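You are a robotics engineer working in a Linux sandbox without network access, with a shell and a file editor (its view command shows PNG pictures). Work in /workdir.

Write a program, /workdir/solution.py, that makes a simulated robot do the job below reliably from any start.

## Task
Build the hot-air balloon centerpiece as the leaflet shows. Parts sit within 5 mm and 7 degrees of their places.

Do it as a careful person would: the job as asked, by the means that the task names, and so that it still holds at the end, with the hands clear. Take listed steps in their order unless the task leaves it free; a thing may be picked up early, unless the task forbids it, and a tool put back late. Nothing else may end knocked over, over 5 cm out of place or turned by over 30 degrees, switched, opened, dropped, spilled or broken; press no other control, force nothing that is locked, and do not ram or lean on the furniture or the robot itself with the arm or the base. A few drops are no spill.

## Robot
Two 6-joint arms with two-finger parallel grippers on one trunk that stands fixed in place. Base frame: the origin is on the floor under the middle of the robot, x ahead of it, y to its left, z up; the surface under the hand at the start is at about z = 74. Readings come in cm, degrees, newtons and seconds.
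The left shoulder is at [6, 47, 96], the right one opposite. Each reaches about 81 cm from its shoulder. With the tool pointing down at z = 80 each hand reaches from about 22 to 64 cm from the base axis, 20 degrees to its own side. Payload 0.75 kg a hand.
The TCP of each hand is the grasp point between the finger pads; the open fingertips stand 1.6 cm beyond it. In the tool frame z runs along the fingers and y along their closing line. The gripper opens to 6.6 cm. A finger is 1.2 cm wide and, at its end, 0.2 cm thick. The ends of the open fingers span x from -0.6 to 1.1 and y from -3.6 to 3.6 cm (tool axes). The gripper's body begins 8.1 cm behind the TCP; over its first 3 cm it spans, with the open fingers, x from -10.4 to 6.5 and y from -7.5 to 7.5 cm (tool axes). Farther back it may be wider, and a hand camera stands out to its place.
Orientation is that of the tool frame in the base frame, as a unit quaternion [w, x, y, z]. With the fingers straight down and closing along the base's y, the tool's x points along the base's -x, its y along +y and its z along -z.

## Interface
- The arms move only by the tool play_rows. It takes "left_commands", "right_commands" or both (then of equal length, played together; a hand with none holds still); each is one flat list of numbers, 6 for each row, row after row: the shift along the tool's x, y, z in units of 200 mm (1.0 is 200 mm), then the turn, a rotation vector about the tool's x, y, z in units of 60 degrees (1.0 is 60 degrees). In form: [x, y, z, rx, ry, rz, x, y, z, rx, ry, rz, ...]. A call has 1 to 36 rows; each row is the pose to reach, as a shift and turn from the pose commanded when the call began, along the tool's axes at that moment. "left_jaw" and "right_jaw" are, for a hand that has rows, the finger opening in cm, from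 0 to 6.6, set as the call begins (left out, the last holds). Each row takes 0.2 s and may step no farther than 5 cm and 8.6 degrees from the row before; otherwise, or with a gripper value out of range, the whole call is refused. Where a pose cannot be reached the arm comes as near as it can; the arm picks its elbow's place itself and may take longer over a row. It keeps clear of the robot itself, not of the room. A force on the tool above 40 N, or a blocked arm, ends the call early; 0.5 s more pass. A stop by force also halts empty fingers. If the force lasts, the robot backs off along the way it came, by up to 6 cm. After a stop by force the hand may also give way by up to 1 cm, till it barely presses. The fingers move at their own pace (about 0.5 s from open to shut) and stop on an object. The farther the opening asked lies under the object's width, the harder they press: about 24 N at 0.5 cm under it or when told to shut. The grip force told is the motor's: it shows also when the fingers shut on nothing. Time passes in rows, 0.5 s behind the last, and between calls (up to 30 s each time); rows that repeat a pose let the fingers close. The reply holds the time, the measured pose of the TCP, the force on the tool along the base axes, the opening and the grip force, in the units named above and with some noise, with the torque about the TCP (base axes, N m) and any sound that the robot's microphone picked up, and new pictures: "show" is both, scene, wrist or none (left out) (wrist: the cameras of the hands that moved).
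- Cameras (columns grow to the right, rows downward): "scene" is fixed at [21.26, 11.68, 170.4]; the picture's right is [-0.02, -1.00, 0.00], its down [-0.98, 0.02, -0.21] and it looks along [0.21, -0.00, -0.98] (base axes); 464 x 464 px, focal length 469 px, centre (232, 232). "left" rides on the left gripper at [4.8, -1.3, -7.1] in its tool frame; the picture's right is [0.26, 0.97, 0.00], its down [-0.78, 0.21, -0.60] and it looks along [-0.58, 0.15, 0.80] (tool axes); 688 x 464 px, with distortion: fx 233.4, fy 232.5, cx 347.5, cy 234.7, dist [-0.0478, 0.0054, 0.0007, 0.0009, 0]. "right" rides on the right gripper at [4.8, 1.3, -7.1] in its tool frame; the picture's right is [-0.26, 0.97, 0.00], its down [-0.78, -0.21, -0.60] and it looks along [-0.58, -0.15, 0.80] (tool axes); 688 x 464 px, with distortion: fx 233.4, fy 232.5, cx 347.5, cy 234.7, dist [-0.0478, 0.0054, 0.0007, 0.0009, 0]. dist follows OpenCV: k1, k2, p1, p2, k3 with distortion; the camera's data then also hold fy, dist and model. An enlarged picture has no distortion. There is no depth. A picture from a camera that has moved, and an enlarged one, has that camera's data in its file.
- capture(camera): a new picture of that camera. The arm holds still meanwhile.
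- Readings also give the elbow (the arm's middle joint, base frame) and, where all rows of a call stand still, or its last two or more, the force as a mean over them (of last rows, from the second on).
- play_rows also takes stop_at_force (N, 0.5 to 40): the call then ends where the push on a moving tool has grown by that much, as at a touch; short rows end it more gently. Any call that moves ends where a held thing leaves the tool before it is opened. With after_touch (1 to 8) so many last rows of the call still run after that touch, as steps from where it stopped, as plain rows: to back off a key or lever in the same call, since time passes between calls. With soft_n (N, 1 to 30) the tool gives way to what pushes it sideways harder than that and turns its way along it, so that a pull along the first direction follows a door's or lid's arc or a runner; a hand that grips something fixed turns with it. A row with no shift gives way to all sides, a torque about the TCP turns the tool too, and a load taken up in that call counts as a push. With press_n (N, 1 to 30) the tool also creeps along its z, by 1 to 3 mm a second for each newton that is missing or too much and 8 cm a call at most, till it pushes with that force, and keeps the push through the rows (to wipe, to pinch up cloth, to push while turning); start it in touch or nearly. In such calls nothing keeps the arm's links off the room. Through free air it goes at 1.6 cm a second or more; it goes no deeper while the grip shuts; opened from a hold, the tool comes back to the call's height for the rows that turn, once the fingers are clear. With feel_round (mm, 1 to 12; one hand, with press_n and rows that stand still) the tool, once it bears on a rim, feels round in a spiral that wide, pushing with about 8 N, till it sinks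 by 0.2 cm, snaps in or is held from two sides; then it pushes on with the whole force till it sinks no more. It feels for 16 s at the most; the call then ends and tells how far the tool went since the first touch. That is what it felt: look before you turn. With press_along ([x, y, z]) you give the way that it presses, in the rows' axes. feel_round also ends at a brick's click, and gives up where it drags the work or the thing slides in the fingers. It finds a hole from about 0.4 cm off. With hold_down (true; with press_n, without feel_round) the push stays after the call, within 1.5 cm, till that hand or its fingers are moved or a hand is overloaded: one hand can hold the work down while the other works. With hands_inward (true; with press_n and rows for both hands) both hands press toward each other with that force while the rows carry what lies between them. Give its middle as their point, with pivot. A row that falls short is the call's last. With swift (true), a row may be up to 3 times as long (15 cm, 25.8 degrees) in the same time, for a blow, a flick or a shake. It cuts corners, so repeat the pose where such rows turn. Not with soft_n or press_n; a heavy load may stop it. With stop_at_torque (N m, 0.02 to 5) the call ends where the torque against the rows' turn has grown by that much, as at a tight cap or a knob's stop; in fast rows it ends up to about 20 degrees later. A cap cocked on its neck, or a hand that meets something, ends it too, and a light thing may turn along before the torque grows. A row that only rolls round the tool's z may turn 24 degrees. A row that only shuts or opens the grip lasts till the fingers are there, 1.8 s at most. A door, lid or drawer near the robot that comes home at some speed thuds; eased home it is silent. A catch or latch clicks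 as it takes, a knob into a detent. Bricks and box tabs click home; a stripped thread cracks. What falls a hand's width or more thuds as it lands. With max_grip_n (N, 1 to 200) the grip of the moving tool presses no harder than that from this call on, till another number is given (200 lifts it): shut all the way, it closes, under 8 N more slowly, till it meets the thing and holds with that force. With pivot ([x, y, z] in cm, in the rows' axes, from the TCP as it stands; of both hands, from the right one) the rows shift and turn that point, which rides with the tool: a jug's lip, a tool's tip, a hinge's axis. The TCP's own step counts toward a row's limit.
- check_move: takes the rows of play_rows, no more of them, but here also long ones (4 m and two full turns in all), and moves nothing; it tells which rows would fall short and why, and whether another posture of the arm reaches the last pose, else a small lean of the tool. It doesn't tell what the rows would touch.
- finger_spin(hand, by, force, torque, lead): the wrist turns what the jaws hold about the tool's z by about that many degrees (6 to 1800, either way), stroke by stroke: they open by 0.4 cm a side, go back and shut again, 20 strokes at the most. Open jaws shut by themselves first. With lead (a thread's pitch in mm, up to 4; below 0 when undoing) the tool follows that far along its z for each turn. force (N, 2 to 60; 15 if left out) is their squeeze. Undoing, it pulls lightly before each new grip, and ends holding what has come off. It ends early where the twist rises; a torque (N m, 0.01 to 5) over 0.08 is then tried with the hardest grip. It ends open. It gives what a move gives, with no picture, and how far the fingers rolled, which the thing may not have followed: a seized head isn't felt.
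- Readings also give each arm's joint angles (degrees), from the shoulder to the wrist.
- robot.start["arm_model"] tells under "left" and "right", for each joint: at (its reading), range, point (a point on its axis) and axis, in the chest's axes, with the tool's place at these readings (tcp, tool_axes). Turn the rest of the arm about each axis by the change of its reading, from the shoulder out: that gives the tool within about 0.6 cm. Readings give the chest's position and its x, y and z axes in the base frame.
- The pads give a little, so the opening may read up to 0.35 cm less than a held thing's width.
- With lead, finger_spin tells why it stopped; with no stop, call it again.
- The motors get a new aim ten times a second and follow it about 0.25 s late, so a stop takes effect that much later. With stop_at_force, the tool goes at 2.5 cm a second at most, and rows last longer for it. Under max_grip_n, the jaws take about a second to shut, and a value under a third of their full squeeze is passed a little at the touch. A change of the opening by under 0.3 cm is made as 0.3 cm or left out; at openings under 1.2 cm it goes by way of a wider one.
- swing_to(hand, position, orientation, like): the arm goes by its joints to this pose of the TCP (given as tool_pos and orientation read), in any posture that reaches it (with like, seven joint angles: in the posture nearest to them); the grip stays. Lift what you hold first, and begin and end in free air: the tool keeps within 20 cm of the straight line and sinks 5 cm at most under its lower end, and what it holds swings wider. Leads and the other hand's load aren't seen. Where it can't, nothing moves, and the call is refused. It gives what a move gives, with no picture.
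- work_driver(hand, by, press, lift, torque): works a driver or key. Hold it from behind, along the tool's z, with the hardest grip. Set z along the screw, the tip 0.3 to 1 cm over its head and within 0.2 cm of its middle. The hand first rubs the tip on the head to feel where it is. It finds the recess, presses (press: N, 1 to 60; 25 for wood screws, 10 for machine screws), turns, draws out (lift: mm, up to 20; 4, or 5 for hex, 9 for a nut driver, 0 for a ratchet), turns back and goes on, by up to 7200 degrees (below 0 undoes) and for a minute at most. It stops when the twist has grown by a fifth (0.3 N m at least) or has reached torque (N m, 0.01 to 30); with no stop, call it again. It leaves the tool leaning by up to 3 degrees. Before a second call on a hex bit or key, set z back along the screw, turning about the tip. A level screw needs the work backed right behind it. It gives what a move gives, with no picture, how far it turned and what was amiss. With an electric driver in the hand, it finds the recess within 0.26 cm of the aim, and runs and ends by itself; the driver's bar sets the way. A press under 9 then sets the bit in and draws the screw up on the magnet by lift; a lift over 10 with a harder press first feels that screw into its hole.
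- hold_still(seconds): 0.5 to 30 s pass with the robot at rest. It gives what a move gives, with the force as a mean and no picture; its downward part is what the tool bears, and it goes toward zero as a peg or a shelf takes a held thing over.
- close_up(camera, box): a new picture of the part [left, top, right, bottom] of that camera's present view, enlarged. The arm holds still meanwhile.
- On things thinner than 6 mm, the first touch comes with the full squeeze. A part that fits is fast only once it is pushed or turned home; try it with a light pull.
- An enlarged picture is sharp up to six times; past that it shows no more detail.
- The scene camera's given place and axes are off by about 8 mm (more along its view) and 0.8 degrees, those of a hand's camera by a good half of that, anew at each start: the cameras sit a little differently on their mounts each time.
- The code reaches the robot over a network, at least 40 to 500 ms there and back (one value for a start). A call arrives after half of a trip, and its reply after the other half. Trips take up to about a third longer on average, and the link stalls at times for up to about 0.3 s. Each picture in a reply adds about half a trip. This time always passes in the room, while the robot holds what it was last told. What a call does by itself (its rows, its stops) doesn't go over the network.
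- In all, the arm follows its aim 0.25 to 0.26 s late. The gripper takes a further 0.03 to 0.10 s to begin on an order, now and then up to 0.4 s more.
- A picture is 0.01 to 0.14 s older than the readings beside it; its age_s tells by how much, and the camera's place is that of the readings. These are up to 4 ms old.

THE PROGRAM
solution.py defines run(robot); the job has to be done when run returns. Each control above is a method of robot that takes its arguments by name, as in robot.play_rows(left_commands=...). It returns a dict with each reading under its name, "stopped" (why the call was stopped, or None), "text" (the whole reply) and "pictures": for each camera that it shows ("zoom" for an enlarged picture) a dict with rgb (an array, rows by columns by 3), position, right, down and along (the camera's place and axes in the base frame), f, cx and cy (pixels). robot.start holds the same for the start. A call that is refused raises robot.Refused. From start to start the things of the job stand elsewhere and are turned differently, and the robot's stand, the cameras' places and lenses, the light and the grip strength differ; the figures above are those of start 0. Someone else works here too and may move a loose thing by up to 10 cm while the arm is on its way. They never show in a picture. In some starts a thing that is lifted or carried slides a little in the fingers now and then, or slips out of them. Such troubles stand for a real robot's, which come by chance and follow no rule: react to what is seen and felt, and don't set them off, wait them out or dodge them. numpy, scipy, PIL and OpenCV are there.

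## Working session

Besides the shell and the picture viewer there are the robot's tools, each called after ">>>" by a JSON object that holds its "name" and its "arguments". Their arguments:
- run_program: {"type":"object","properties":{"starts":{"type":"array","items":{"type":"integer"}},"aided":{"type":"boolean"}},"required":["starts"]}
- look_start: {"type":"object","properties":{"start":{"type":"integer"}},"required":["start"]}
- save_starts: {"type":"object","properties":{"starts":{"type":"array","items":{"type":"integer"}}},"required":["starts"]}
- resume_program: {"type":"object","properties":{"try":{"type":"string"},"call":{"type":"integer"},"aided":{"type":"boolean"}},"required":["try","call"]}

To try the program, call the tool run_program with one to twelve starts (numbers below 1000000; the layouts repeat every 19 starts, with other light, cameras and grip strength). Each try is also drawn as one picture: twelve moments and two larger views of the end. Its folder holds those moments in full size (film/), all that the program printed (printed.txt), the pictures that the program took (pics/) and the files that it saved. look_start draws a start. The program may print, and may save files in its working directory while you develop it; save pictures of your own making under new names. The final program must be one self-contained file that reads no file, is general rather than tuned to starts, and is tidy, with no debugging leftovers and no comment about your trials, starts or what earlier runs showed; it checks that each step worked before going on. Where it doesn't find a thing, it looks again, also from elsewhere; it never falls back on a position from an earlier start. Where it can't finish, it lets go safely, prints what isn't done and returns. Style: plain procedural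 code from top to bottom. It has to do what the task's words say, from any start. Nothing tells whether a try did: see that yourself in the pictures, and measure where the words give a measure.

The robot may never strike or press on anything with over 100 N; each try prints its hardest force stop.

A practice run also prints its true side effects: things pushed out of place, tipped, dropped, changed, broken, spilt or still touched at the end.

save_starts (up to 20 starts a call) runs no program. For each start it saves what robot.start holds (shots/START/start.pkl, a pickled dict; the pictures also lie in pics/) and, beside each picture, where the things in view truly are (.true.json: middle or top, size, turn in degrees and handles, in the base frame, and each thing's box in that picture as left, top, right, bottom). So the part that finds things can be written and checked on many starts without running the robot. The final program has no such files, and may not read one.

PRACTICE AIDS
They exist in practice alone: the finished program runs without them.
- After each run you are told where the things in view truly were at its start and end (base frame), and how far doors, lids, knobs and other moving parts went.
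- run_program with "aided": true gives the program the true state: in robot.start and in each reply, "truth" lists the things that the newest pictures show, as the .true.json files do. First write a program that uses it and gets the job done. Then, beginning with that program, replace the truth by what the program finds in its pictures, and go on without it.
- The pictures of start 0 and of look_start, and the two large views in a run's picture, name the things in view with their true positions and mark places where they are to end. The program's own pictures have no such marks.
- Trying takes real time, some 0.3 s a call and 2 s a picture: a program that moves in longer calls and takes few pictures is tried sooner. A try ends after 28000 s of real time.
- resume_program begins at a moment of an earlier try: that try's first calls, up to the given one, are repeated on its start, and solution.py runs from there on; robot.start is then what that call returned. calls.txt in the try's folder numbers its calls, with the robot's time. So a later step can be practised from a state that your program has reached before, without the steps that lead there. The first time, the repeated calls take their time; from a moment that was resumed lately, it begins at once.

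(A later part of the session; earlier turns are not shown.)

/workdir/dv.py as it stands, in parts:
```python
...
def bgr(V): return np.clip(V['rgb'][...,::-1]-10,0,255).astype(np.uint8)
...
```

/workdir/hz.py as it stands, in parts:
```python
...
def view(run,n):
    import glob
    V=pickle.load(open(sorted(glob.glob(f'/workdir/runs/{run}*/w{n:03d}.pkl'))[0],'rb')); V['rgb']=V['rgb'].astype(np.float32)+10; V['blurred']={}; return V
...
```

>>> {"name": "run_program", "arguments": {"starts": [113,115,117,124,125,126,127,128,129,130,131,132], "aided": true}}

```text
start 113: the program ran to its end; ended at 1254 s after 464 calls; force stops 0; side effects: none; picture: runs/035_start113/film.png
truly, at the start (base frame, cm): wooden balloon basket middle [51.7, 3.4, 76.0], turned 111.0 degrees; yellow mint cup middle [44.7, 16.6, 75.7], turned -17.0 degrees; wide blue straw middle [43.9, 31.6, 79.4], turned -90.0 degrees; wide blue straw middle [49.1, 31.6, 79.4], turned -90.0 degrees; wide blue straw middle [43.9, 26.4, 79.4], turned -90.0 degrees; wide blue straw middle [49.1, 26.4, 79.4], turned -90.0 degrees; white balloon collar middle [34.8, -11.9, 74.9], turned 150.0 degrees; striped paper balloon middle [53.0, -12.5, 81.3], turned -90.0 degrees; gold star topper middle [57.5, 24.8, 77.4], turned -90.0 degrees; small chalkboard middle [57.5, 18.2, 77.9], turned -90.0 degrees; leaflet middle [76.7, 12.5, 87.3], turned -79.0 degrees; pink cart wheel middle [34.5, -44.3, 79.1], turned -90.0 degrees
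truly, at the end (base frame, cm): wooden balloon basket middle [32.1, 2.4, 76.0], turned -27.0 degrees; yellow mint cup middle [32.9, 4.0, 77.9], turned -40.0 degrees; wide blue straw middle [31.7, 7.9, 79.8], turned -142.0 degrees; wide blue straw middle [36.7, 5.3, 79.8], turned -141.0 degrees; wide blue straw middle [29.2, 2.9, 79.8], turned -112.0 degrees; wide blue straw middle [34.2, 0.3, 79.8], turned -113.0 degrees; white balloon collar middle [32.9, 4.1, 84.6], turned 63.0 degrees; striped paper balloon middle [33.0, 4.1, 90.9], turned -29.0 degrees; gold star topper middle [33.0, 4.1, 98.7], turned -26.0 degrees; small chalkboard middle [30.0, -1.7, 77.7], turned -26.0 degrees; pink cart wheel middle [34.5, -44.3, 79.1], turned -90.0 degrees; white scalloped rail middle [40.5, -49.5, 76.5], turned -90.0 degrees
The centerpiece is built.

start 115: the program ran to its end; ended at 1238 s after 493 calls; force stops 0; side effects: none; picture: runs/035_start115/film.png
truly, at the start (base frame, cm): wooden balloon basket middle [51.8, -1.3, 76.0], turned 145.0 degrees; yellow mint cup middle [37.8, -8.0, 75.7], turned -119.0 degrees; wide blue straw middle [38.9, 26.6, 79.4], turned -90.0 degrees; wide blue straw middle [44.1, 26.6, 79.4], turned -90.0 degrees; wide blue straw middle [38.9, 21.4, 79.4], turned -90.0 degrees; wide blue straw middle [44.1, 21.4, 79.4], turned -90.0 degrees; white balloon collar middle [30.7, 12.3, 74.9], turned 131.0 degrees; striped paper balloon middle [48.0, -17.5, 81.3], turned -90.0 degrees; gold star topper middle [52.5, 19.8, 77.4], turned -90.0 degrees; small chalkboard middle [52.5, 13.2, 77.9], turned -90.0 degrees; leaflet middle [71.0, -0.3, 87.3], turned -91.0 degrees
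truly, at the end (base frame, cm): wooden balloon basket middle [33.4, -0.1, 76.0], turned -30.0 degrees; yellow mint cup middle [34.4, 1.6, 77.9], turned -155.0 degrees; wide blue straw middle [33.3, 5.3, 79.8], turned -125.0 degrees; wide blue straw middle [38.1, 2.6, 79.8], turned -124.0 degrees; wide blue straw middle [30.5, 0.5, 79.8], turned -97.0 degrees; wide blue straw middle [35.3, -2.3, 79.8], turned -96.0 degrees; white balloon collar middle [34.3, 1.5, 84.6], turned 150.0 degrees; striped paper balloon middle [34.3, 1.5, 90.9], turned -30.0 degrees; gold star topper middle [34.3, 1.5, 98.7], turned -30.0 degrees; small chalkboard middle [31.1, -4.1, 77.7], turned -29.0 degrees; white cart upright middle [48.0, -50.0, 81.7], turned -90.0 degrees; white scalloped rail middle [35.5, -54.5, 76.5], turned -90.0 degrees
The centerpiece is built.

start 117: the program ran to its end; ended at 1133 s after 480 calls; force stops 0; side effects: none; picture: runs/035_start117/film.png
truly, at the start (base frame, cm): wooden balloon basket middle [40.9, 12.9, 76.0], turned 53.0 degrees; yellow mint cup middle [35.3, 32.7, 75.7], turned 68.0 degrees; wide blue straw middle [43.9, 31.6, 79.4], turned -90.0 degrees; wide blue straw middle [49.1, 31.6, 79.4], turned -90.0 degrees; wide blue straw middle [43.9, 26.4, 79.4], turned -90.0 degrees; wide blue straw middle [49.1, 26.4, 79.4], turned -90.0 degrees; white balloon collar middle [40.0, -7.9, 74.9], turned -129.0 degrees; striped paper balloon middle [53.0, -12.5, 81.3], turned -90.0 degrees; gold star topper middle [57.5, 24.8, 77.4], turned -90.0 degrees; small chalkboard middle [57.5, 18.2, 77.9], turned -90.0 degrees; leaflet middle [75.7, 10.6, 87.3], turned -74.0 degrees
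truly, at the end (base frame, cm): wooden balloon basket middle [31.9, 0.5, 76.0], turned -30.0 degrees; yellow mint cup middle [32.9, 2.0, 77.9], turned 38.0 degrees; wide blue straw middle [31.8, 5.9, 79.8], turned -140.0 degrees; wide blue straw middle [36.7, 3.1, 79.8], turned -124.0 degrees; wide blue straw middle [29.0, 1.1, 79.8], turned -145.0 degrees; wide blue straw middle [33.8, -1.8, 79.8], turned -147.0 degrees; white balloon collar middle [32.9, 2.1, 84.6], turned -120.0 degrees; striped paper balloon middle [32.9, 2.1, 90.9], turned -31.0 degrees; gold star topper middle [32.9, 2.1, 98.7], turned -31.0 degrees; small chalkboard middle [29.6, -3.5, 77.7], turned -30.0 degrees
The centerpiece is built.

start 124: the program ran to its end; ended at 1066 s after 441 calls; force stops 0; side effects: none; picture: runs/035_start124/film.png
truly, at the start (base frame, cm): wooden balloon basket middle [46.8, 1.4, 76.0], turned -107.0 degrees; yellow mint cup middle [31.5, 16.5, 75.7], turned -106.0 degrees; wide blue straw middle [38.9, 26.6, 79.4], turned -90.0 degrees; wide blue straw middle [44.1, 26.6, 79.4], turned -90.0 degrees; wide blue straw middle [38.9, 21.4, 79.4], turned -90.0 degrees; wide blue straw middle [44.1, 21.4, 79.4], turned -90.0 degrees; white balloon collar middle [33.4, -19.7, 74.9], turned 65.0 degrees; striped paper balloon middle [48.0, -17.5, 81.3], turned -90.0 degrees; gold star topper middle [52.5, 19.8, 77.4], turned -90.0 degrees; small chalkboard middle [52.5, 13.2, 77.9], turned -90.0 degrees; leaflet middle [70.7, 9.4, 87.3], turned -107.0 degrees
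truly, at the end (base frame, cm): wooden balloon basket middle [33.6, 1.1, 76.0], turned -29.0 degrees; yellow mint cup middle [34.6, 2.7, 77.9], turned -111.0 degrees; wide blue straw middle [33.4, 6.6, 79.8], turned -96.0 degrees; wide blue straw middle [38.3, 3.8, 79.8], turned -96.0 degrees; wide blue straw middle [30.7, 1.7, 79.8], turned -115.0 degrees; wide blue straw middle [35.6, -1.1, 79.8], turned -115.0 degrees; white balloon collar middle [34.5, 2.7, 84.6], turned 151.0 degrees; striped paper balloon middle [34.6, 2.7, 90.9], turned -30.0 degrees; gold star topper middle [34.6, 2.7, 98.7], turned -30.0 degrees; small chalkboard middle [31.4, -2.9, 77.7], turned -29.0 degrees; pink cart wheel middle [29.5, -49.3, 79.1], turned -90.0 degrees
The centerpiece is built.

start 125: the program ran to its end; ended at 1165 s after 483 calls; force stops 0; side effects: none; picture: runs/035_start125/film.png
truly, at the start (base frame, cm): wooden balloon basket middle [49.0, -1.0, 76.0], turned 132.0 degrees; yellow mint cup middle [37.2, -9.0, 75.7], turned -101.0 degrees; wide blue straw middle [38.9, 26.6, 79.4], turned -90.0 degrees; wide blue straw middle [44.1, 26.6, 79.4], turned -90.0 degrees; wide blue straw middle [38.9, 21.4, 79.4], turned -90.0 degrees; wide blue straw middle [44.1, 21.4, 79.4], turned -90.0 degrees; white balloon collar middle [32.1, -18.8, 74.9], turned -134.0 degrees; striped paper balloon middle [48.0, -17.5, 81.3], turned -90.0 degrees; gold star topper middle [52.5, 19.8, 77.4], turned -90.0 degrees; small chalkboard middle [52.5, 13.2, 77.9], turned -90.0 degrees
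truly, at the end (base frame, cm): wooden balloon basket middle [34.0, 0.7, 76.0], turned -30.0 degrees; yellow mint cup middle [34.9, 2.4, 77.9], turned -99.0 degrees; wide blue straw middle [34.0, 6.1, 79.8], turned -95.0 degrees; wide blue straw middle [38.8, 3.3, 79.8], turned -126.0 degrees; wide blue straw middle [31.2, 1.3, 79.8], turned -117.0 degrees; wide blue straw middle [36.0, -1.5, 79.8], turned -117.0 degrees; white balloon collar middle [34.9, 2.3, 84.6], turned -30.0 degrees; striped paper balloon middle [35.0, 2.3, 90.9], turned -31.0 degrees; gold star topper middle [35.0, 2.2, 98.7], turned -30.0 degrees; small chalkboard middle [31.7, -3.3, 77.7], turned -30.0 degrees
The centerpiece is built.

start 126: the program ran to its end; ended at 1194 s after 501 calls; force stops 0; side effects: none; picture: runs/035_start126/film.png
truly, at the start (base frame, cm): wooden balloon basket middle [47.6, 2.8, 76.0], turned 70.0 degrees; yellow mint cup middle [33.5, 0.3, 75.7], turned 133.0 degrees; wide blue straw middle [38.9, 26.6, 79.4], turned -90.0 degrees; wide blue straw middle [44.1, 26.6, 79.4], turned -90.0 degrees; wide blue straw middle [38.9, 21.4, 79.4], turned -90.0 degrees; wide blue straw middle [44.1, 21.4, 79.4], turned -90.0 degrees; white balloon collar middle [31.7, -17.7, 74.9], turned 168.0 degrees; striped paper balloon middle [48.0, -17.5, 81.3], turned -90.0 degrees; gold star topper middle [52.5, 19.8, 77.4], turned -90.0 degrees; small chalkboard middle [52.5, 13.2, 77.9], turned -90.0 degrees; leaflet middle [70.5, 9.4, 87.3], turned -76.0 degrees
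truly, at the end (base frame, cm): wooden balloon basket middle [33.9, 0.2, 76.0], turned -29.0 degrees; yellow mint cup middle [34.8, 1.8, 77.9], turned 132.0 degrees; wide blue straw middle [33.7, 5.6, 79.8], turned -97.0 degrees; wide blue straw middle [38.6, 2.9, 79.8], turned -123.0 degrees; wide blue straw middle [31.0, 0.7, 79.8], turned -116.0 degrees; wide blue straw middle [35.9, -2.0, 79.8], turned -114.0 degrees; white balloon collar middle [34.8, 1.8, 84.6], turned 151.0 degrees; striped paper balloon middle [34.8, 1.8, 90.9], turned -28.0 degrees; gold star topper middle [34.8, 1.8, 98.7], turned -29.0 degrees; small chalkboard middle [31.7, -3.9, 77.7], turned -29.0 degrees; pink cart wheel middle [29.5, -49.3, 79.1], turned -90.0 degrees; white cart upright middle [48.0, -50.0, 81.7], turned -90.0 degrees
The centerpiece is built.

start 127: the program ran to its end; ended at 1105 s after 435 calls; force stops 0; side effects: none; picture: runs/035_start127/film.png
truly, at the start (base frame, cm): wooden balloon basket middle [41.6, 7.7, 76.0], turned -11.0 degrees; yellow mint cup middle [52.3, -2.6, 75.7], turned -98.0 degrees; wide blue straw middle [38.9, 26.6, 79.4], turned -90.0 degrees; wide blue straw middle [44.1, 26.6, 79.4], turned -90.0 degrees; wide blue straw middle [38.9, 21.4, 79.4], turned -90.0 degrees; wide blue straw middle [44.1, 21.4, 79.4], turned -90.0 degrees; white balloon collar middle [35.9, -25.2, 74.9], turned -92.0 degrees; striped paper balloon middle [48.0, -17.5, 81.3], turned -90.0 degrees; gold star topper middle [52.5, 19.8, 77.4], turned -90.0 degrees; small chalkboard middle [52.5, 13.2, 77.9], turned -90.0 degrees; leaflet middle [74.1, 0.4, 87.3], turned -86.0 degrees
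truly, at the end (base frame, cm): wooden balloon basket middle [33.6, 0.5, 76.0], turned -31.0 degrees; yellow mint cup middle [34.4, 2.1, 77.9], turned -79.0 degrees; wide blue straw middle [33.5, 5.9, 79.8], turned -124.0 degrees; wide blue straw middle [38.3, 3.1, 79.8], turned -125.0 degrees; wide blue straw middle [30.6, 1.1, 79.8], turned -99.0 degrees; wide blue straw middle [35.5, -1.8, 79.8], turned -97.0 degrees; white balloon collar middle [34.5, 2.1, 84.6], turned -120.0 degrees; striped paper balloon middle [34.5, 2.1, 90.9], turned -31.0 degrees; gold star topper middle [34.5, 2.1, 98.7], turned -31.0 degrees; small chalkboard middle [31.2, -3.5, 77.7], turned -30.0 degrees; pink cart wheel middle [29.5, -49.3, 79.1], turned -90.0 degrees
The centerpiece is built.

start 128: the program ran to its end; ended at 1422 s after 515 calls; force stops 0; side effects: none; picture: runs/035_start128/film.png
truly, at the start (base frame, cm): wooden balloon basket middle [32.9, 2.3, 76.0], turned -140.0 degrees; yellow mint cup middle [32.4, 16.2, 75.7], turned 165.0 degrees; wide blue straw middle [38.9, 26.6, 79.4], turned -90.0 degrees; wide blue straw middle [44.1, 26.6, 79.4], turned -90.0 degrees; wide blue straw middle [38.9, 21.4, 79.4], turned -90.0 degrees; wide blue straw middle [44.1, 21.4, 79.4], turned -90.0 degrees; white balloon collar middle [33.9, -20.9, 74.9], turned 95.0 degrees; striped paper balloon middle [48.0, -17.5, 81.3], turned -90.0 degrees; gold star topper middle [52.5, 19.8, 77.4], turned -90.0 degrees; small chalkboard middle [52.5, 13.2, 77.9], turned -90.0 degrees; leaflet middle [66.5, 2.4, 87.3], turned -84.0 degrees
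truly, at the end (base frame, cm): wooden balloon basket middle [33.6, 0.0, 76.0], turned -30.0 degrees; yellow mint cup middle [34.5, 1.6, 77.9], turned 164.0 degrees; wide blue straw middle [33.5, 5.4, 79.8], turned -94.0 degrees; wide blue straw middle [38.4, 2.7, 79.8], turned -125.0 degrees; wide blue straw middle [30.7, 0.6, 79.8], turned -115.0 degrees; wide blue straw middle [35.6, -2.2, 79.8], turned -94.0 degrees; white balloon collar middle [34.6, 1.6, 84.6], turned 60.0 degrees; striped paper balloon middle [34.6, 1.7, 90.9], turned -30.0 degrees; gold star topper middle [34.6, 1.7, 98.7], turned -30.0 degrees; small chalkboard middle [31.4, -4.0, 77.7], turned -30.0 degrees; pink cart wheel middle [29.5, -49.3, 79.1], turned -90.0 degrees; white cart upright middle [48.0, -50.0, 81.7], turned -90.0 degrees
The centerpiece is built.

start 129: the program ran to its end; ended at 1182 s after 442 calls; force stops 0; side effects: none; picture: runs/035_start129/film.png
truly, at the start (base frame, cm): wooden balloon basket middle [42.4, 2.6, 76.0], turned 9.0 degrees; yellow mint cup middle [58.0, 28.0, 75.7], turned -167.0 degrees; wide blue straw middle [38.9, 26.6, 79.4], turned -90.0 degrees; wide blue straw middle [44.1, 26.6, 79.4], turned -90.0 degrees; wide blue straw middle [38.9, 21.4, 79.4], turned -90.0 degrees; wide blue straw middle [44.1, 21.4, 79.4], turned -90.0 degrees; white balloon collar middle [35.5, -26.1, 74.9], turned 8.0 degrees; striped paper balloon middle [48.0, -17.5, 81.3], turned -90.0 degrees; gold star topper middle [52.5, 19.8, 77.4], turned -90.0 degrees; small chalkboard middle [52.5, 13.2, 77.9], turned -90.0 degrees
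truly, at the end (base frame, cm): wooden balloon basket middle [35.7, 3.8, 76.0], turned 151.0 degrees; yellow mint cup middle [34.9, 2.1, 77.9], turned 165.0 degrees; wide blue straw middle [33.7, 5.9, 79.8], turned -97.0 degrees; wide blue straw middle [38.6, 3.2, 79.8], turned -123.0 degrees; wide blue straw middle [31.0, 1.0, 79.8], turned -116.0 degrees; wide blue straw middle [35.9, -1.7, 79.8], turned -116.0 degrees; white balloon collar middle [34.8, 2.1, 84.6], turned 61.0 degrees; striped paper balloon middle [34.9, 2.1, 90.9], turned -29.0 degrees; gold star topper middle [34.9, 2.1, 98.7], turned -29.0 degrees; small chalkboard middle [31.3, -3.3, 77.2], turned -30.0 degrees; pink cart wheel middle [29.5, -49.3, 79.1], turned -90.0 degrees
The centerpiece is built.

start 130: the program ran to its end; ended at 1271 s after 502 calls; force stops 0; side effects: none; picture: runs/035_start130/film.png
truly, at the start (base frame, cm): wooden balloon basket middle [35.6, -2.0, 76.0], turned -51.0 degrees; yellow mint cup middle [49.4, 4.0, 75.7], turned -139.0 degrees; wide blue straw middle [38.9, 26.6, 79.4], turned -90.0 degrees; wide blue straw middle [44.1, 26.6, 79.4], turned -90.0 degrees; wide blue straw middle [38.9, 21.4, 79.4], turned -90.0 degrees; wide blue straw middle [44.1, 21.4, 79.4], turned -90.0 degrees; white balloon collar middle [36.4, -21.1, 74.9], turned -167.0 degrees; striped paper balloon middle [48.0, -17.5, 81.3], turned -90.0 degrees; gold star topper middle [52.5, 19.8, 77.4], turned -90.0 degrees; small chalkboard middle [52.5, 13.2, 77.9], turned -90.0 degrees; leaflet middle [69.3, -10.7, 87.3], turned -105.0 degrees
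truly, at the end (base frame, cm): wooden balloon basket middle [33.8, -0.5, 76.0], turned -30.0 degrees; yellow mint cup middle [34.7, 1.1, 77.9], turned -143.0 degrees; wide blue straw middle [33.8, 4.9, 79.8], turned -129.0 degrees; wide blue straw middle [38.6, 2.1, 79.8], turned -120.0 degrees; wide blue straw middle [30.9, 0.1, 79.8], turned -99.0 degrees; wide blue straw middle [35.8, -2.7, 79.8], turned -99.0 degrees; white balloon collar middle [34.8, 1.1, 84.6], turned 149.0 degrees; striped paper balloon middle [34.8, 1.1, 90.9], turned -30.0 degrees; gold star topper middle [34.8, 1.1, 98.7], turned -31.0 degrees; small chalkboard middle [31.5, -4.5, 77.7], turned -31.0 degrees; pink cart wheel middle [29.5, -49.3, 79.1], turned -90.0 degrees; white scalloped rail middle [35.5, -54.5, 76.5], turned -90.0 degrees
The centerpiece is built.

start 131: the program ran to its end; ended at 1089 s after 453 calls; force stops 0; side effects: none; picture: runs/035_start131/film.png
truly, at the start (base frame, cm): wooden balloon basket middle [50.3, 4.2, 76.0], turned -45.0 degrees; yellow mint cup middle [48.5, 16.0, 75.7], turned 67.0 degrees; wide blue straw middle [43.9, 31.6, 79.4], turned -90.0 degrees; wide blue straw middle [49.1, 31.6, 79.4], turned -90.0 degrees; wide blue straw middle [43.9, 26.4, 79.4], turned -90.0 degrees; wide blue straw middle [49.1, 26.4, 79.4], turned -90.0 degrees; white balloon collar middle [33.3, -0.5, 74.9], turned 16.0 degrees; striped paper balloon middle [53.0, -12.5, 81.3], turned -90.0 degrees; gold star topper middle [57.5, 24.8, 77.4], turned -90.0 degrees; small chalkboard middle [57.5, 18.2, 77.9], turned -90.0 degrees; leaflet middle [74.7, 13.8, 87.3], turned -77.0 degrees
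truly, at the end (base frame, cm): wooden balloon basket middle [34.1, -0.4, 76.0], turned -32.0 degrees; yellow mint cup middle [35.1, 1.2, 77.9], turned 48.0 degrees; wide blue straw middle [34.2, 5.1, 79.8], turned -137.0 degrees; wide blue straw middle [39.0, 2.1, 79.8], turned -126.0 degrees; wide blue straw middle [31.2, 0.3, 79.8], turned -118.0 degrees; wide blue straw middle [36.0, -2.7, 79.8], turned -128.0 degrees; white balloon collar middle [35.1, 1.2, 84.6], turned 58.0 degrees; striped paper balloon middle [35.2, 1.2, 90.9], turned -32.0 degrees; gold star topper middle [35.2, 1.2, 98.7], turned -33.0 degrees; small chalkboard middle [31.7, -4.3, 77.7], turned -32.0 degrees
The centerpiece is built.

start 132: the program ran to its end; ended at 1290 s after 532 calls; force stops 0; side effects: none; picture: runs/035_start132/film.png
truly, at the start (base frame, cm): wooden balloon basket middle [51.7, 3.4, 76.0], turned 111.0 degrees; yellow mint cup middle [44.7, 16.6, 75.7], turned -17.0 degrees; wide blue straw middle [43.9, 31.6, 79.4], turned -90.0 degrees; wide blue straw middle [49.1, 31.6, 79.4], turned -90.0 degrees; wide blue straw middle [43.9, 26.4, 79.4], turned -90.0 degrees; wide blue straw middle [49.1, 26.4, 79.4], turned -90.0 degrees; white balloon collar middle [34.8, -11.9, 74.9], turned 150.0 degrees; striped paper balloon middle [53.0, -12.5, 81.3], turned -90.0 degrees; gold star topper middle [57.5, 24.8, 77.4], turned -90.0 degrees; small chalkboard middle [57.5, 18.2, 77.9], turned -90.0 degrees
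truly, at the end (base frame, cm): wooden balloon basket middle [32.3, 2.4, 76.0], turned -28.0 degrees; yellow mint cup middle [33.2, 4.0, 77.9], turned -52.0 degrees; wide blue straw middle [32.1, 7.8, 79.8], turned -141.0 degrees; wide blue straw middle [37.0, 5.1, 79.8], turned -140.0 degrees; wide blue straw middle [29.4, 2.8, 79.8], turned -114.0 degrees; wide blue straw middle [34.4, 0.2, 79.8], turned -113.0 degrees; white balloon collar middle [33.2, 4.0, 84.6], turned -118.0 degrees; striped paper balloon middle [33.2, 4.0, 90.9], turned -29.0 degrees; gold star topper middle [33.2, 4.0, 98.7], turned -29.0 degrees; small chalkboard middle [30.1, -1.7, 77.7], turned -28.0 degrees
The centerpiece is built.
```

```bash
cd /workdir; grep -n "basket" runs/035_start129/log.txt | head -70 | sed -E 's/ x \[[^]]*\]//g; s/ +/ /g' | cut -c1-210
```

```text
2: 0 0.0 > find [basket collar straw stand ..]
5: 3 11.3 fit [1] basket sh 0.34 vw 1.00 err [-0.15 -7.53 0. ] yaw 158.6 tilt 0.0/0
6: 3 11.3 fit [1] basket sh 0.97 vw 1.00 err [ 0.13 1.71 -0. ] yaw 179.4 tilt 0.1/0
7: 4 11.3 fit [2] basket sh 0.96 vw 1.00 err [ 0.12 1.71 -0.01] yaw 179.6 tilt 0.3/0
8: 4 11.3 fit [2] basket sh 0.76 vw 1.00 err [-1.42 -0.39 -0. ] yaw -90.3 tilt 0.2/0
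9: 4 11.3 fit [2] basket sh 0.94 vw 1.00 err [ 0.65 -1.98 0. ] yaw -0.5 tilt 0.1/0
10: 4 11.3 fit [2] basket sh 0.81 vw 1.00 err [ 2.22 0.16 -0. ] yaw 89.6 tilt 0.2/0
49: 19 53.2 > study left basket [[0 25 24 ..]]
51: 20 60.3 = aim_camera left arr(72, 3) -50.41 25 24 0 [basket] -> True 
52: 21 60.3 fit [13] basket sh 0.11 vw 1.00 err [0.07 1.46 0.3 ] yaw -179.9 tilt 0.7/0
53: 21 60.3 fit [13] basket sh 0.70 vw 0.99 err [-0.76 3.19 0.02] yaw -179.7 tilt 0.5/0
54: 21 60.3 fit [13] basket sh 0.22 vw 0.96 err [-0.5 1.31 0.14] yaw 179.8 tilt 0.8/0
55: 21 60.3 fit [13] basket sh 0.70 vw 0.99 err [-0.76 3.19 0.02] yaw -179.7 tilt 0.5/0
56: 21 60.3 = take_fix left basket -> True err [-0.78 3.18 0. ] yaw -179.8 tilt 0.0/0 trust 0.98 
78: 31 92.4 > study right basket [[0 25 24 ..]]
80: 32 98.8 = aim_camera right arr(72, 3) 54.80 25 24 0 [basket] -> True 
81: 33 98.8 fit [18] basket sh 0.75 vw 1.00 err [-0.51 3.43 -0.03] yaw -178.9 tilt 0.2/0
82: 33 98.8 fit [18] basket sh 0.75 vw 1.00 err [-0.5 3.43 -0.03] yaw -178.9 tilt 0.2/0
83: 33 98.8 fit [18] basket sh 0.75 vw 1.00 err [-0.51 3.43 -0.03] yaw -178.9 tilt 0.2/0
84: 33 98.8 fit [18] basket sh 0.75 vw 1.00 err [-0.5 3.43 -0.03] yaw -178.9 tilt 0.2/0
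85: 33 98.8 = take_fix right basket -> True err [-0.55 3.3 0. ] yaw -179.4 tilt 0.0/0 trust 1.00 
111: 42 128.3 > place_basket 
112: 43 128.3 fit [23] basket sh 0.96 vw 1.00 err [-0.54 3.36 -0.01] yaw 179.7 tilt 0.4/0
118: 45 128.3 > take basket [[9.00 <[34.5 2. 74. ] y180 t0>] [8.00 <[34.5 2. 74. ] y-150 t0>] [7.00 <[34.5 2. 74. ] y-120 t0>] ..]
119: 46 128.3 = plan_carry basket ('left', '<[ 0.3 -3.07 4.25] y0 t180>', 2.05, '<[42.14 4.11 74. ] y-170 t0>', '<[34.5 2. 74. ] y-30 t0>') [0.6s]
120: 46 128.3 > pick left basket [<[ 0.3 -3.07 4.25] y0 t180> 2.05 4.00]
122: 49 141.0 fit [27] basket sh 0.61 vw 0.81 err [-0.58 3.16 -0.12] yaw -179.3 tilt 0.1/0
123: 49 141.0 fit [27] basket sh 0.61 vw 0.81 err [-0.58 3.16 -0.12] yaw -179.3 tilt 0.1/0
124: 49 141.0 fit [27] basket sh 0.61 vw 0.81 err [-0.58 3.16 -0.12] yaw -179.3 tilt 0.1/0
125: 49 141.0 fit [27] basket sh 0.61 vw 0.81 err [-0.58 3.16 -0.12] yaw -179.3 tilt 0.1/0
126: 49 141.0 = look left basket 2.00 -> True 
129: 56 153.5 fit [28] basket sh 0.62 vw 0.71 err [-0.6 3.18 -0.12] yaw -179.3 tilt 0.3/0
130: 56 153.5 fit [28] basket sh 0.61 vw 0.71 err [-0.6 3.18 -0.12] yaw -179.3 tilt 0.3/0
131: 56 153.5 fit [28] basket sh 0.61 vw 0.71 err [-0.6 3.18 -0.12] yaw -179.3 tilt 0.3/0
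132: 56 153.5 fit [28] basket sh 0.61 vw 0.71 err [-0.6 3.18 -0.12] yaw -179.3 tilt 0.3/0
133: 56 153.5 = look left basket 0.50 -> True 
134: 56 153.5 = approach left basket [<[ 0.3 -3.07 4.25] y0 t180> 2.05 4.00] -> True [3.4s]
141: 61 171.0 fit [29] basket sh 0.70 vw 0.63 err [-1.99 -3.55 -0.15] yaw -179.6 tilt 0.7/1
147: 65 180.8 > locate basket
149: 66 184.8 = aim_camera left arr(72, 3) -51.91 20 19.04 0 [basket] -> True 
150: 67 184.8 fit [30] basket sh 0.75 vw 1.00 err [-1.87 -3.66 -0.09] yaw -179.8 tilt 0.5/0
151: 67 184.8 fit [30] basket sh 0.75 vw 1.00 err [-1.87 -3.65 -0.09] yaw -179.8 tilt 0.5/0
152: 67 184.8 fit [30] basket sh 0.75 vw 1.00 err [-1.87 -3.66 -0.09] yaw -179.8 tilt 0.5/0
153: 67 184.8 fit [30] basket sh 0.75 vw 1.00 err [-1.87 -3.65 -0.09] yaw -179.8 tilt 0.5/0
154: 67 184.8 = look left basket 3.50 -> True 
157: 69 193.3 fit [31] basket sh 0.76 vw 1.00 err [-1.93 -3.51 -0.07] yaw 179.2 tilt 0.4/0
158: 69 193.3 fit [31] basket sh 0.77 vw 1.00 err [-1.91 -3.43 -0.07] yaw 179.2 tilt 0.4/0
159: 69 193.3 fit [31] basket sh 0.77 vw 1.00 err [-1.91 -3.43 -0.07] yaw 179.2 tilt 0.4/0
160: 69 193.3 fit [31] basket sh 0.77 vw 1.00 err [-1.91 -3.43 -0.07] yaw 179.2 tilt 0.4/0
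163: 71 193.3 < place_basket -> None [11.7s]
164: 71 193.3 > study left basket [[0 15 18 ..] [0 10 17 ..] [0 10 17 ..] ..]
166: 72 205.4 = aim_camera left arr(72, 3) -57.43 15 18 0 [basket] -> True 
167: 73 205.4 fit [34] basket sh 0.75 vw 1.00 err [-1.89 -3.66 -0.08] yaw -179.8 tilt 0.4/0
168: 73 205.4 fit [34] basket sh 0.75 vw 1.00 err [-1.89 -3.66 -0.08] yaw -179.8 tilt 0.4/0
169: 73 205.4 fit [34] basket sh 0.75 vw 1.00 err [-1.89 -3.66 -0.08] yaw -179.8 tilt 0.4/0
170: 73 205.4 fit [34] basket sh 0.75 vw 1.00 err [-1.89 -3.66 -0.08] yaw -179.8 tilt 0.4/0
171: 73 205.4 = take_fix left basket -> True err [-1.9 -3.65 0. ] yaw -179.8 tilt 0.0/0 trust 0.97 
173: 74 220.3 = aim_camera left arr(72, 3) -57.46 10 17 80 [basket] -> True [5.7s]
174: 75 220.3 fit [35] basket sh 0.73 vw 0.92 err [-1.85 -3.72 -0.06] yaw -179.7 tilt 0.5/0
175: 75 220.3 fit [35] basket sh 0.73 vw 0.92 err [-1.85 -3.72 -0.06] yaw -179.7 tilt 0.4/0
176: 75 220.3 fit [35] basket sh 0.73 vw 0.92 err [-1.85 -3.72 -0.06] yaw -179.7 tilt 0.5/0
177: 75 220.3 fit [35] basket sh 0.73 vw 0.92 err [-1.85 -3.72 -0.06] yaw -179.7 tilt 0.5/0
178: 75 220.3 = take_fix left basket -> True err [-1.87 -3.67 0. ] yaw -179.8 tilt 0.0/0 trust 0.97 
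180: 77 235.6 = aim_camera left arr(72, 3) -57.45 10 17 -80 [basket] -> True [3.2s]
181: 78 235.6 fit [36] basket sh 0.74 vw 0.97 err [-1.93 -3.64 -0.06] yaw -179.8 tilt 0.1/0
182: 78 235.6 fit [36] basket sh 0.74 vw 0.97 err [-1.93 -3.64 -0.06] yaw -179.8 tilt 0.1/0
183: 78 235.6 fit [36] basket sh 0.74 vw 0.97 err [-1.93 -3.64 -0.06] yaw -179.8 tilt 0.1/0
184: 78 235.6 fit [36] basket sh 0.74 vw 0.97 err [-1.93 -3.64 -0.06] yaw -179.8 tilt 0.1/0
185: 78 235.6 = take_fix left basket -> True err [-1.89 -3.65 0. ] yaw -179.8 tilt 0.0/0 trust 0.97 
187: 79 247.2 = aim_camera left arr(72, 3) -17.45 35 17 0 [basket] -> True [6.1s]
```

```bash
cd /workdir; python3 sm.py 035 900; cat src/40_see.py src/42_edges.py
```

```text
035_start113 | prep: pickF@47 locate@48 huntT@61 down@74 locate@80 | s2: travelF@241 travelF@241
035_start115 | prep: down@53 locate@59 travelF@66 pickF@66 locate@67 travelF@71 pickF@71 locate@72 down@86 locate@93 | s2: travelF@258
035_start117 | prep: down@60 locate@66 | board: enterF@134 | s2: travelF@244 travelF@244 travelF@244 | s4: enterF@346
035_start124 | prep: down@56 locate@62
035_start125 | prep: down@54 [STOPPED stopped in row 13 (left hand): the held thing lef]@55 travelF@55 locate@58 huntT@66 down@80 locate@87 | board: slide[-0.02, 0.11, 0.49, 0.15, 0.72, 0.36]@140
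035_start126 | prep: down@57 locate@63 down@79 locate@85 | s1: enterF@224
035_start127 | prep: down@54 locate@60 | collar: travelF@332 travelF@332 travelF@332
035_start128 | prep: pickF@49 locate@50 huntT@63 down@77 locate@83 | cup: [STOPPED stopped in row 6 (left hand): the held thing left]@178 pickF@181 locate@181 huntT@189 | collar: slide[-0.05, -0.06, -0.32, 0.82, 4.91, -0.19]@416
035_start129 | prep: down@58 locate@65
035_start130 | prep: down@56 locate@62 | s2: travelF@225 travelF@225 travelF@225 | s4: travelF@313 travelF@313 | star: inspectF@459 locate@459
035_start131 | prep: down@54 locate@60 down@74 locate@80
035_start132 | prep: [STOPPED stopped in row 13 (left hand): the held thing lef]@74 pickF@77 locate@77 huntT@85 down@98 locate@105 | board: enterF@176 | s2: travelF@283 travelF@283 travelF@283 | star: enterF@501

# ---------------------------------------------------------------- pictures

def camera_pose(picture):
    u, _, v = np.linalg.svd(np.array([picture["right"], picture["down"], picture["along"]], float).T)
    T = pose(picture["position"])
    T[:3, :3] = u @ v
    return T


def make_view(job, picture, arm):
    view = {"rgb": picture["rgb"].astype(np.float32) + 10, "f": picture["f"], "blurred": {}, "drift": np.zeros(6),
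            "centre": np.array([picture["cx"], picture["cy"]]) - 0.5, "pose": camera_pose(picture)}
    if arm:
        view["q"] = arm["q"] = backward(arm, view["pose"] @ inv(arm["camera"]))
        view["pose"] = tool(arm) @ camera_on_tool(arm)
    else:
        view["pose"] = nudged(view["pose"], job["scene error"])
    view["balls"] = all_balls(job)
    return view


def zoom(job, arm, points, margin=1.0):
    """An enlarged picture round some points, from a hand's camera or (arm None) the scene's."""
    name = arm["side"] if arm else "scene"
    lens = job["lenses"][name]
    camera = tool(arm) @ camera_on_tool(arm) if arm else camera_pose(lens)
    local = apply(inv(camera), np.reshape(points, (-1, 3)))
    depth = np.maximum(local[:, 2:], 2.0)
    flat = np.clip(local[:, :2] / depth, -1.6, 1.6)
    k1, k2 = lens.get("dist", (0, 0))[:2]
    square = (flat ** 2).sum(1, keepdims=True)
    pixels = flat * (1 + k1 * square + k2 * square ** 2) * lens["f"] + (lens["cx"], lens["cy"])
    pad = margin * lens["f"] / depth
    size = np.array(lens["rgb"].shape[1::-1])
    low, high = np.clip((pixels - pad).min(0), 0, size), np.clip((pixels + pad).max(0), 0, size)
    half = np.clip(((high - low) / size).max(), 1 / 6, 1) * size / 2
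    middle = np.clip((low + high) / 2, half, size - half)
    box = [int(round(v)) for v in np.r_[middle - half, middle + half]]
    return make_view(job, job["robot"].close_up(camera=name, box=box)["pictures"]["zoom"], arm)


def project(view, points):
    local = (points - view["pose"][:3, 3]) @ view["pose"][:3, :3]
    return local[..., :2] / np.maximum(local[..., 2:], 0.1) * view["f"] + view["centre"]


def sight(view, pixels):
    """The directions in which the camera sees these pixels."""
    flat = (np.asarray(pixels, float) - view["centre"]) / view["f"]
    return unit(np.concatenate([flat, np.ones_like(flat[..., :1])], -1) @ view["pose"][:3, :3].T)


def on_level(view, pixels, height):
    rays, eye = sight(view, pixels), view["pose"][:3, 3]
    return eye + rays * (height - eye[2]) / np.minimum(rays[..., 2:], -1e-3)


def pixels_per_cm(view, place):
    return view["f"] / max(3.0, (place - view["pose"][:3, 3]) @ view["pose"][:3, 2])


def blurred(view, sigma):
    key = round(sigma, 1)
    if key not in view["blurred"]:
        view["blurred"][key] = cv2.GaussianBlur(view["rgb"], (0, 0), key)
    return view["blurred"][key]


def sample(image, pixels):
    pixels = np.clip(pixels, -9999, 9999).astype(np.float32)
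    return cv2.remap(image, pixels[..., 0], pixels[..., 1], cv2.INTER_LINEAR, borderMode=cv2.BORDER_REPLICATE)


def tint_of(logarithms):
    return logarithms[..., ::2] - logarithms[..., 1:2]


def in_picture(view, pixels):
    return ((pixels > 3) & (pixels < np.array(view["rgb"].shape[1::-1]) - 8)).all(-1)


# ---------------------------------------------------------------- edge models
# A model is a function of the eye's place in the thing's own frame. It gives a row for each point on
# an edge: its place, its tangent, the colour that fades across it (from the left of the tangent to
# its right, as seen), and how surely it shows.

LIGHT = np.array([1, 1, 1]) / 3
WOOD = np.array([1.3, -0.8, 0.0])
YELLOW = np.array([0.5, 0.4, -0.9])
RED = np.array([0.9, -0.6, -0.3])
ANY = np.zeros(3)


def edge_rows(points, tangents, colour):
    return np.hstack([points, tangents, np.tile([*colour, 1], (len(points), 1))])


def only(edges, showing):
    return np.c_[edges[:, :9], edges[:, 9] * showing]


def line(a, b, colour, count):
    a, b = np.array(a, float), np.array(b, float)
    along = (np.arange(count)[:, None] + 0.5) / count
    return edge_rows(a + (b - a) * along, np.tile(unit(b - a), (count, 1)), colour)


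def polygon(corners, colour, counts):
    return np.vstack([line(a, b, colour, n) for a, b, n in zip(corners, np.roll(corners, -1, 0), counts) if n])


def rectangle(centre, half, colour, counts, corner, way=1):
    x, y = half
    ends = [(corner - x, -y), (x - corner, -y), (x, corner - y), (x, y - corner),
            (x - corner, y), (corner - x, y), (-x, y - corner), (-x, corner - y)]
    edges = polygon(np.c_[ends, np.zeros(8)] + centre, colour, [counts[0], 0, counts[1], 0] * 2)
    edges[:, 3:6] *= way
    return edges


def ring(centre, radius, colour, count, way=1):
    a = (np.arange(count) + 0.5) * 2 * np.pi / count
    return edge_rows(np.array(centre) + radius * np.c_[np.cos(a), np.sin(a), 0 * a],
                     way * np.c_[-np.sin(a), np.cos(a), 0 * a], colour)


def facing(eye, edges, flare=0.0):
    """How squarely the wall under or over some level edges faces the eye."""
    return (unit(np.cross(edges[:, 3:6], UP) - flare * UP) * unit(eye - edges[:, :3])).sum(1)


def top_rim(eye, edges):
    """The upper rim of a wall. From below, only its near side shows."""
    above = eye[2] > edges[0, 2]
    return edges if above else only(edges, facing(eye, edges) > 0)


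def low_rim(eye, edges, flare=0.0):
    """The lower rim of a wall, as far as it stands out against what lies behind."""
    above = eye[2] > edges[0, 2]
    return only(edges, facing(eye, edges, flare) * (1 if above else -1) > 0.03)


def flanks(eye, heights, radii, colour):
    """The two sides of an upright round thing with these radii, as the eye sees them."""
    radii = radii + 0 * heights
    flare = np.gradient(radii, heights)
    cosine = (radii + flare * (eye[2] - heights)) / max(norm(eye[:2]), 1e-3)
    sides = []
    for way in (1, -1):
        a = np.arctan2(eye[1], eye[0]) + way * np.arccos(np.clip(cosine, -0.99, 0.99))
        outward = np.c_[np.cos(a), np.sin(a), 0 * a]
        side = edge_rows(outward * radii[:, None] + heights[:, None] * UP,
                         way * unit(outward * flare[:, None] + UP), colour)
        sides.append(only(side, np.abs(cosine) < 0.9))
    return np.vstack(sides)


def plate(eye, edges, half):
    """The outline and the creases of an upright plate, cut to edges that lie in the plane y = 0."""
    side = 1 if eye[1] > 0 else -1
    turned_to = ((eye - edges[:, :3]) * np.cross(edges[:, 3:6], (0, -1, 0))).sum(1) > 0
    rim, crease = edges.copy(), only(edges, 0.3 * turned_to)
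    rim[:, 1] = np.where(turned_to, -side, side) * half
    rim[:, 3:6] *= -side
    crease[:, 1], crease[:, 6:9] = side * half, ANY
    return np.vstack([rim, crease])


def placed(edges, T):
    return np.hstack([apply(T, edges[:, :3]), edges[:, 3:6] @ T[:3, :3].T, edges[:, 6:]])


def edges_in(view, thing, T):
    """The edges of a thing at a pose that are turned to a camera, in the thing's own frame."""
    edges = thing["model"](apply(inv(T), view["pose"][:3, 3]))
    return edges[edges[:, 9] > 0]


def edge_pixels(view, edges):
    pixels = project(view, edges[:, :3])
    along = unit(project(view, edges[:, :3] + 0.01 * edges[:, 3:6]) - pixels)
    return pixels, along, np.c_[-along[:, 1], along[:, 0]]


def fading(change, colours):
    """How much of its colour each edge loses across it; an edge of ANY colour takes any change."""
    return np.where(colours.any(-1), (change * colours).sum(-1), norm(change) * 0.55)


def match_edges(view, edges, reach):
    """Seeks each edge within reach pixels. Gives how far off it lies, its normal and how clear it is."""
    pixels, along, normal = edge_pixels(view, edges)
    scale = max(1.0, reach / 8)
    offsets = np.arange(-reach - 2 * scale, reach + 2.01 * scale, scale / 2)
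    across = pixels[:, None] + normal[:, None] * offsets[:, None]
    image = blurred(view, 0.6 * scale)
    profile = sum(sample(image, across + along[:, None] * aside * scale) for aside in (-1.5, 0, 1.5))
    profile /= profile.mean(1, keepdims=True)
    drop, offsets = fading(profile[:, :-4] - profile[:, 4:], edges[:, None, 6:9]), offsets[2:-2]
    peak = (drop[:, 1:-1] >= drop[:, :-2]) & (drop[:, 1:-1] > drop[:, 2:])
    merit = peak * np.clip(drop[:, 1:-1], 0, 0.35) * np.exp(-0.75 * (offsets[1:-1] / reach) ** 2)
    best, rows = merit.argmax(1) + 1, np.arange(len(edges))
    a, b, c = drop[rows, best - 1], drop[rows, best], drop[rows, best + 1]
    offset = offsets[best] + np.clip(0.5 * (a - c) / np.minimum(a - 2 * b + c, -1e-6), -1, 1) * scale / 2
    return offset, normal, np.clip((b - 0.04) / 0.12, 0, 1) * (merit.max(1) > 0) * in_picture(view, pixels)


def square_grid(span, count):
    return np.array([(x, y, 0) for x in np.linspace(-span, span, count) for y in np.linspace(-span, span, count)])


def edge_merits(view, thing, T, shifts, blur, most=999):
    """How well the edges of a thing lie on a picture blurred by some cm, for each shift from T."""
    sigma = round(max(1.0, blur * pixels_per_cm(view, T[:3, 3])) * 2) / 2
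    if ("slope", sigma) not in view["blurred"]:
        image = np.log(blurred(view, sigma))
        view["blurred"]["slope", sigma] = np.dstack([cv2.Sobel(image, -1, 1, 0), cv2.Sobel(image, -1, 0, 1)]) * sigma
    edges = edges_in(view, thing, T)
    edges = placed(edges[::1 + len(edges) // most], T)
    normal, pixels = edge_pixels(view, edges)[2], project(view, edges[None, :, :3] + shifts[:, None])
    seen = in_picture(view, pixels)
    index = np.rint(pixels * seen[..., None]).astype(int)
    slope = view["blurred"]["slope", sigma][index[..., 1], index[..., 0]]
    drop = fading(-slope[..., :3] * normal[:, :1] - slope[..., 3:] * normal[:, 1:], edges[:, 6:9])
    return (np.clip(drop, -0.5, 1) * seen) @ edges[:, 9] / edges[:, 9].sum()


def search(view, thing, T, span, turns=(0,), count=25):
    """The pose, shifted and turned on the level from T, that lays a thing's edges best on a picture."""
    shifts = square_grid(span, count)
    merits = np.array([edge_merits(view, thing, turned(T, turn), shifts, 1.2 * span / (count - 1)) for turn in turns])
    turn, shift = np.unravel_index(merits.argmax(), merits.shape)
    return nudged(turned(T, turns[turn]), shifts[shift])


# ---------------------------------------------------------------- fitting things to pictures
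# A body is a thing whose pose is known to within a spread: three shifts and three turns in the axes
# of some frame, and how far it is squashed along that frame's y. A view may drift by a spread, too.

def body(thing, spread, frame=None, squash=0.0):
    frame = pose(thing["pose"][:3, 3]) if frame is None else frame
    return {"thing": thing, "pose": thing["pose"], "frame": frame, "squash": squash,
            "spread": np.r_[spread, 0.04 * bool(squash)] + 1e-4}


def body_pose(each, x, squashed=False):
    T = each["frame"] @ pose(x[:3], x[3:6]) @ inv(each["frame"]) @ each["pose"]
    if squashed:
        across = T[:3, :3].T @ each["frame"][:3, 1]
        T[:3, :3] = T[:3, :3] @ (np.eye(3) + (x[6] - each["squash"]) * np.outer(across, across))
    return T


def visible_edges(job, view, each):
    """The edges of a body that lie in a picture and that nothing hides."""
    edges = edges_in(view, each["thing"], each["pose"])
    points = apply(each["pose"], edges[:, :3])
    name = each["thing"]["name"]
    others = [other for other in known(job) if name not in (other["name"], "stand" in name and other["host"])]
    free = in_picture(view, project(view, points)) & in_sight(view["pose"][:3, 3], points, view["balls"], others)
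    return edges[free], edges[free, 9].sum() / edges[:, 9].sum()


def adjust(views, bodies, pairs, x, spread, capture):
    """Moves the bodies and views, from x on, till the edges of each pair of them lie on the pictures."""
    for part in (1, 0.5, 0.25, 0.12, 0):
        rows = []
        for v, b, own in pairs:
            at, column = x[7 * b:][:7], 7 * len(bodies) + 6 * v
            view = dict(views[v], pose=nudged(views[v]["pose"], x[column:][:6]))
            T, frame = body_pose(bodies[b], at, True), bodies[b]["frame"]
            edges = placed(own, T)
            points, eye, axes = edges[:, :3], view["pose"][:3, 3], view["pose"][:3, :3]
            magnified = pixels_per_cm(view, points.mean(0))
            reach = int(np.clip(part * min(capture * magnified, 32), 3, 32))
            offset, normal, clear = match_edges(view, edges, reach)
            local = (points - eye) @ axes
            pull = view["f"] / local[:, 2:] * np.c_[normal, -(normal * local[:, :2]).sum(1) / local[:, 2]] @ axes.T
            J = np.zeros((len(points), len(x)))
            J[:, 7 * b:7 * b + 7] = np.c_[pull @ frame[:3, :3],
                                          np.radians(np.cross(points - frame[:3, 3], pull)) @ frame[:3, :3],
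                                          (pull @ frame[:3, 1]) * ((points - T[:3, 3]) @ frame[:3, 1])]
            J[:, column:column + 6] = -np.c_[pull, np.radians(np.cross(points - eye, pull))]
            slack = max(1.3, bodies[b]["thing"]["slack"] * magnified)
            rows.append(np.c_[np.tile([b, reach, slack], (len(own), 1)), own[:, 9], clear, offset, J * spread])
        rows = np.vstack(rows)
        (owner, reach, slack, shows, clear, offset), J = rows[:, :6].T, rows[:, 6:]
        step = np.zeros(len(x))
        for tightness in (2, 3, 4, 5, 5):
            scale = np.maximum(reach / tightness, slack / 2)
            weight = shows * clear / (1 + ((J @ step - offset) / scale) ** 2) ** 2 / np.maximum(scale, 1) ** 2 / 2
            knowledge = J.T @ (J * weight[:, None])
            step = np.linalg.solve(knowledge + np.eye(len(x)), J.T @ (weight * offset) - x / spread)
        x = x + step * spread
    good = (np.abs(J @ step - offset) < slack) & (clear > 0.3)
    shares = np.array([shows[good & (owner == b)].sum() / max(shows[owner == b].sum(), 8) for b in range(len(bodies))])
    return x, shares, knowledge / np.outer(spread, spread)


def fit(job, views, bodies, tries=1, capture=0.4):
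    """Fits bodies to views from several first guesses. Notes in each body its pose, the part of its
    edges that is in view, and the share of those that was found."""
    spread = np.concatenate([each["spread"] for each in bodies] + [view["drift"] + 1e-4 for view in views])
    chance, best = np.random.default_rng(0), (-99.0, np.zeros(len(spread)), np.zeros(len(bodies)), None)
    for attempt in range(tries + 1):
        x, pairs = best[1].copy(), []
        for b, each in enumerate(bodies):
            if attempt in (0, tries):
                seen = [visible_edges(job, view, dict(each, pose=body_pose(each, x[7 * b:]))) for view in views]
                each["edges"], each["in view"] = [edges for edges, _ in seen], max(part for _, part in seen)
            elif best[2][b] < 0.85:
                scatter = np.minimum(each["spread"][:6], [capture] * 3 + [20] * 3) * chance.choice([0.5, 1, 1.5])
                x[7 * b:7 * b + 6] = chance.normal(size=6) * scatter
            pairs += [(v, b, edges) for v, edges in enumerate(each["edges"]) if len(edges) > 3]
        if pairs and (attempt in (0, tries) or best[2].min() < 0.85):
            x, shares, knowledge = adjust(views, bodies, pairs, x, spread, capture * (attempt < tries))
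            merit = shares.sum() - 0.002 * ((x / spread) ** 2).sum()
            if merit > best[0] or attempt == tries:
                best = (merit, x, shares, knowledge)
    _, x, shares, knowledge = best
    for b, each in enumerate(bodies):
        each.update(found=body_pose(each, x[7 * b:]), share=shares[b], x=x[7 * b:7 * b + 7])
        if knowledge is not None:
            each["knowledge"] = knowledge[7 * b:7 * b + 6, 7 * b:7 * b + 6]
    for v, view in enumerate(views):
        view["found"] = nudged(view["pose"], x[7 * len(bodies) + 6 * v:][:6])
    return bodies[0]
```

```bash
cd /workdir; python3 - <<'EOF'
from hz import *
ims=[]
for n in (2,13,18,34):
    V=view('035*start129',n); ims.append(cv2.resize(bgr(V),None,fx=0.7,fy=0.7))
h=max(i.shape[0] for i in ims)
ims=[cv2.copyMakeBorder(i,0,h-i.shape[0],0,4,cv2.BORDER_CONSTANT) for i in ims]
cv2.imwrite('tmp/m.png',np.hstack(ims))
EOF
grep -E "board" runs/035_start129/log.txt | sed -E 's/ x \[[^]]*\]//g; s/ +/ /g' | cut -c1-230 | head -40 | tail -28
```

```text
 101 323.5 > join board basket <[ 0. -6.5 0.5] y0 t0> 1.10
 104 323.5 > take board [[0 <[31.54 -3.66 74.5 ] y-30 t0>]]
 105 323.5 = plan_carry board ('left', '<[-0.11 0. 5.52] y0 t165>', 0.3, '<[52.56 12.75 74.7 ] y-90 t0>', '<[31.54 -3.66 74.5 ] y-30 t0>') [0.1s]
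 105 323.5 > pick left board [<[-0.11 0. 5.52] y0 t165> 0.30 2.20]
 107 334.7 fit [53] board sh 0.87 vw 0.86 err [ 0.05 -0.47 -0. ] yaw 0.4 tilt 0.1/0
 107 334.7 = look left board 2.00 -> True 
 113 343.7 fit [54] board sh 0.86 vw 0.86 err [ 0.04 -0.47 0.01] yaw 0.4 tilt 0.1/0
 113 343.7 = look left board 0.50 -> True 
 113 343.7 = approach left board [<[-0.11 0. 5.52] y0 t165> 0.30 2.20] -> True 
 117 375.3 = aim_camera right arr(8, 3) 59.47 62 16.20 0 [board basket] -> True [10.2s]
 119 375.3 fit [55, 56] board sh 0.74 vw 0.80 err [ 0.07 -0.39 -0.11] yaw 1.9 tilt 18.0/18 | basket sh 0.64 vw 0.98 err [-1.84 -3.65 -0.06] yaw -179.8 tilt 0.2/0
 124 381.7 fit [57, 58] board sh 0.74 vw 0.79 err [ 0.06 -0.46 -0.04] yaw 2.1 tilt 18.3/18 | basket sh 0.66 vw 0.94 err [-1.85 -3.64 -0.04] yaw -179.8 tilt 0.3/0
 129 393.7 fit [59, 60] board sh 0.72 vw 0.73 err [ 0.04 -0.39 -0.12] yaw 0.2 tilt 0.5/0 | basket sh 0.66 vw 0.55 err [-1.9 -3.64 -0.06] yaw -179.8 tilt 0.2/0
 136 415.9 = aim_camera left arr(72, 3) -61.72 50 17.85 0 [board basket] -> True 
 137 415.9 fit [61] board sh 0.92 vw 0.65 err [ 0.07 -0.41 0.01] yaw 0.0 tilt 0.3/0 | basket sh 0.84 vw 0.90 err [-1.87 -3.62 -0.03] yaw -179.8 tilt 0.2/0
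 137 415.9 fit [61] board sh 0.92 vw 0.65 err [ 0.07 -0.41 0.01] yaw 0.1 tilt 0.3/0 | basket sh 0.84 vw 0.90 err [-1.87 -3.62 -0.03] yaw -179.8 tilt 0.2/0
 138 420.9 = aim_camera left arr(72, 3) -16.69 40 17.85 0 [board basket] -> True 
 139 420.9 fit [62] board sh 0.82 vw 0.82 err [ 0.03 -0.43 0.08] yaw 0.5 tilt 0.5/0 | basket sh 0.84 vw 0.88 err [-1.85 -3.65 -0.04] yaw -179.9 tilt 0.4/0
 139 420.9 fit [62] board sh 0.83 vw 0.84 err [-0.01 -0.42 0.13] yaw 0.5 tilt 0.4/0 | basket sh 0.84 vw 0.88 err [-1.85 -3.65 -0.04] yaw -179.9 tilt 0.4/0
 139 420.9 = inspect left board basket <[ 0. -6.5 0.5] y0 t0> -> True 
 439 1174.9 = aim_camera left arr(98, 3) -51.82 66 33 0 [basket board cup ..] -> True 
 441 1181.8 = aim_camera right arr(98, 3) 55.75 66 33 0 [basket board cup ..] -> True 
 442 1181.8 fit [155, 156] basket sh 0.62 vw 0.56 err [-1.7 -3.76 0.07] yaw -179.3 tilt 0.1/0 | board sh 0.89 vw 0.79 err [ 0.15 -0.5 0.07] yaw 0.6 tilt 0.2/0 | cup sh 0.66 vw 0.81 err [ 0.17 -0.42 0.01] yaw 0.0 tilt 0.8/0 | straw
```

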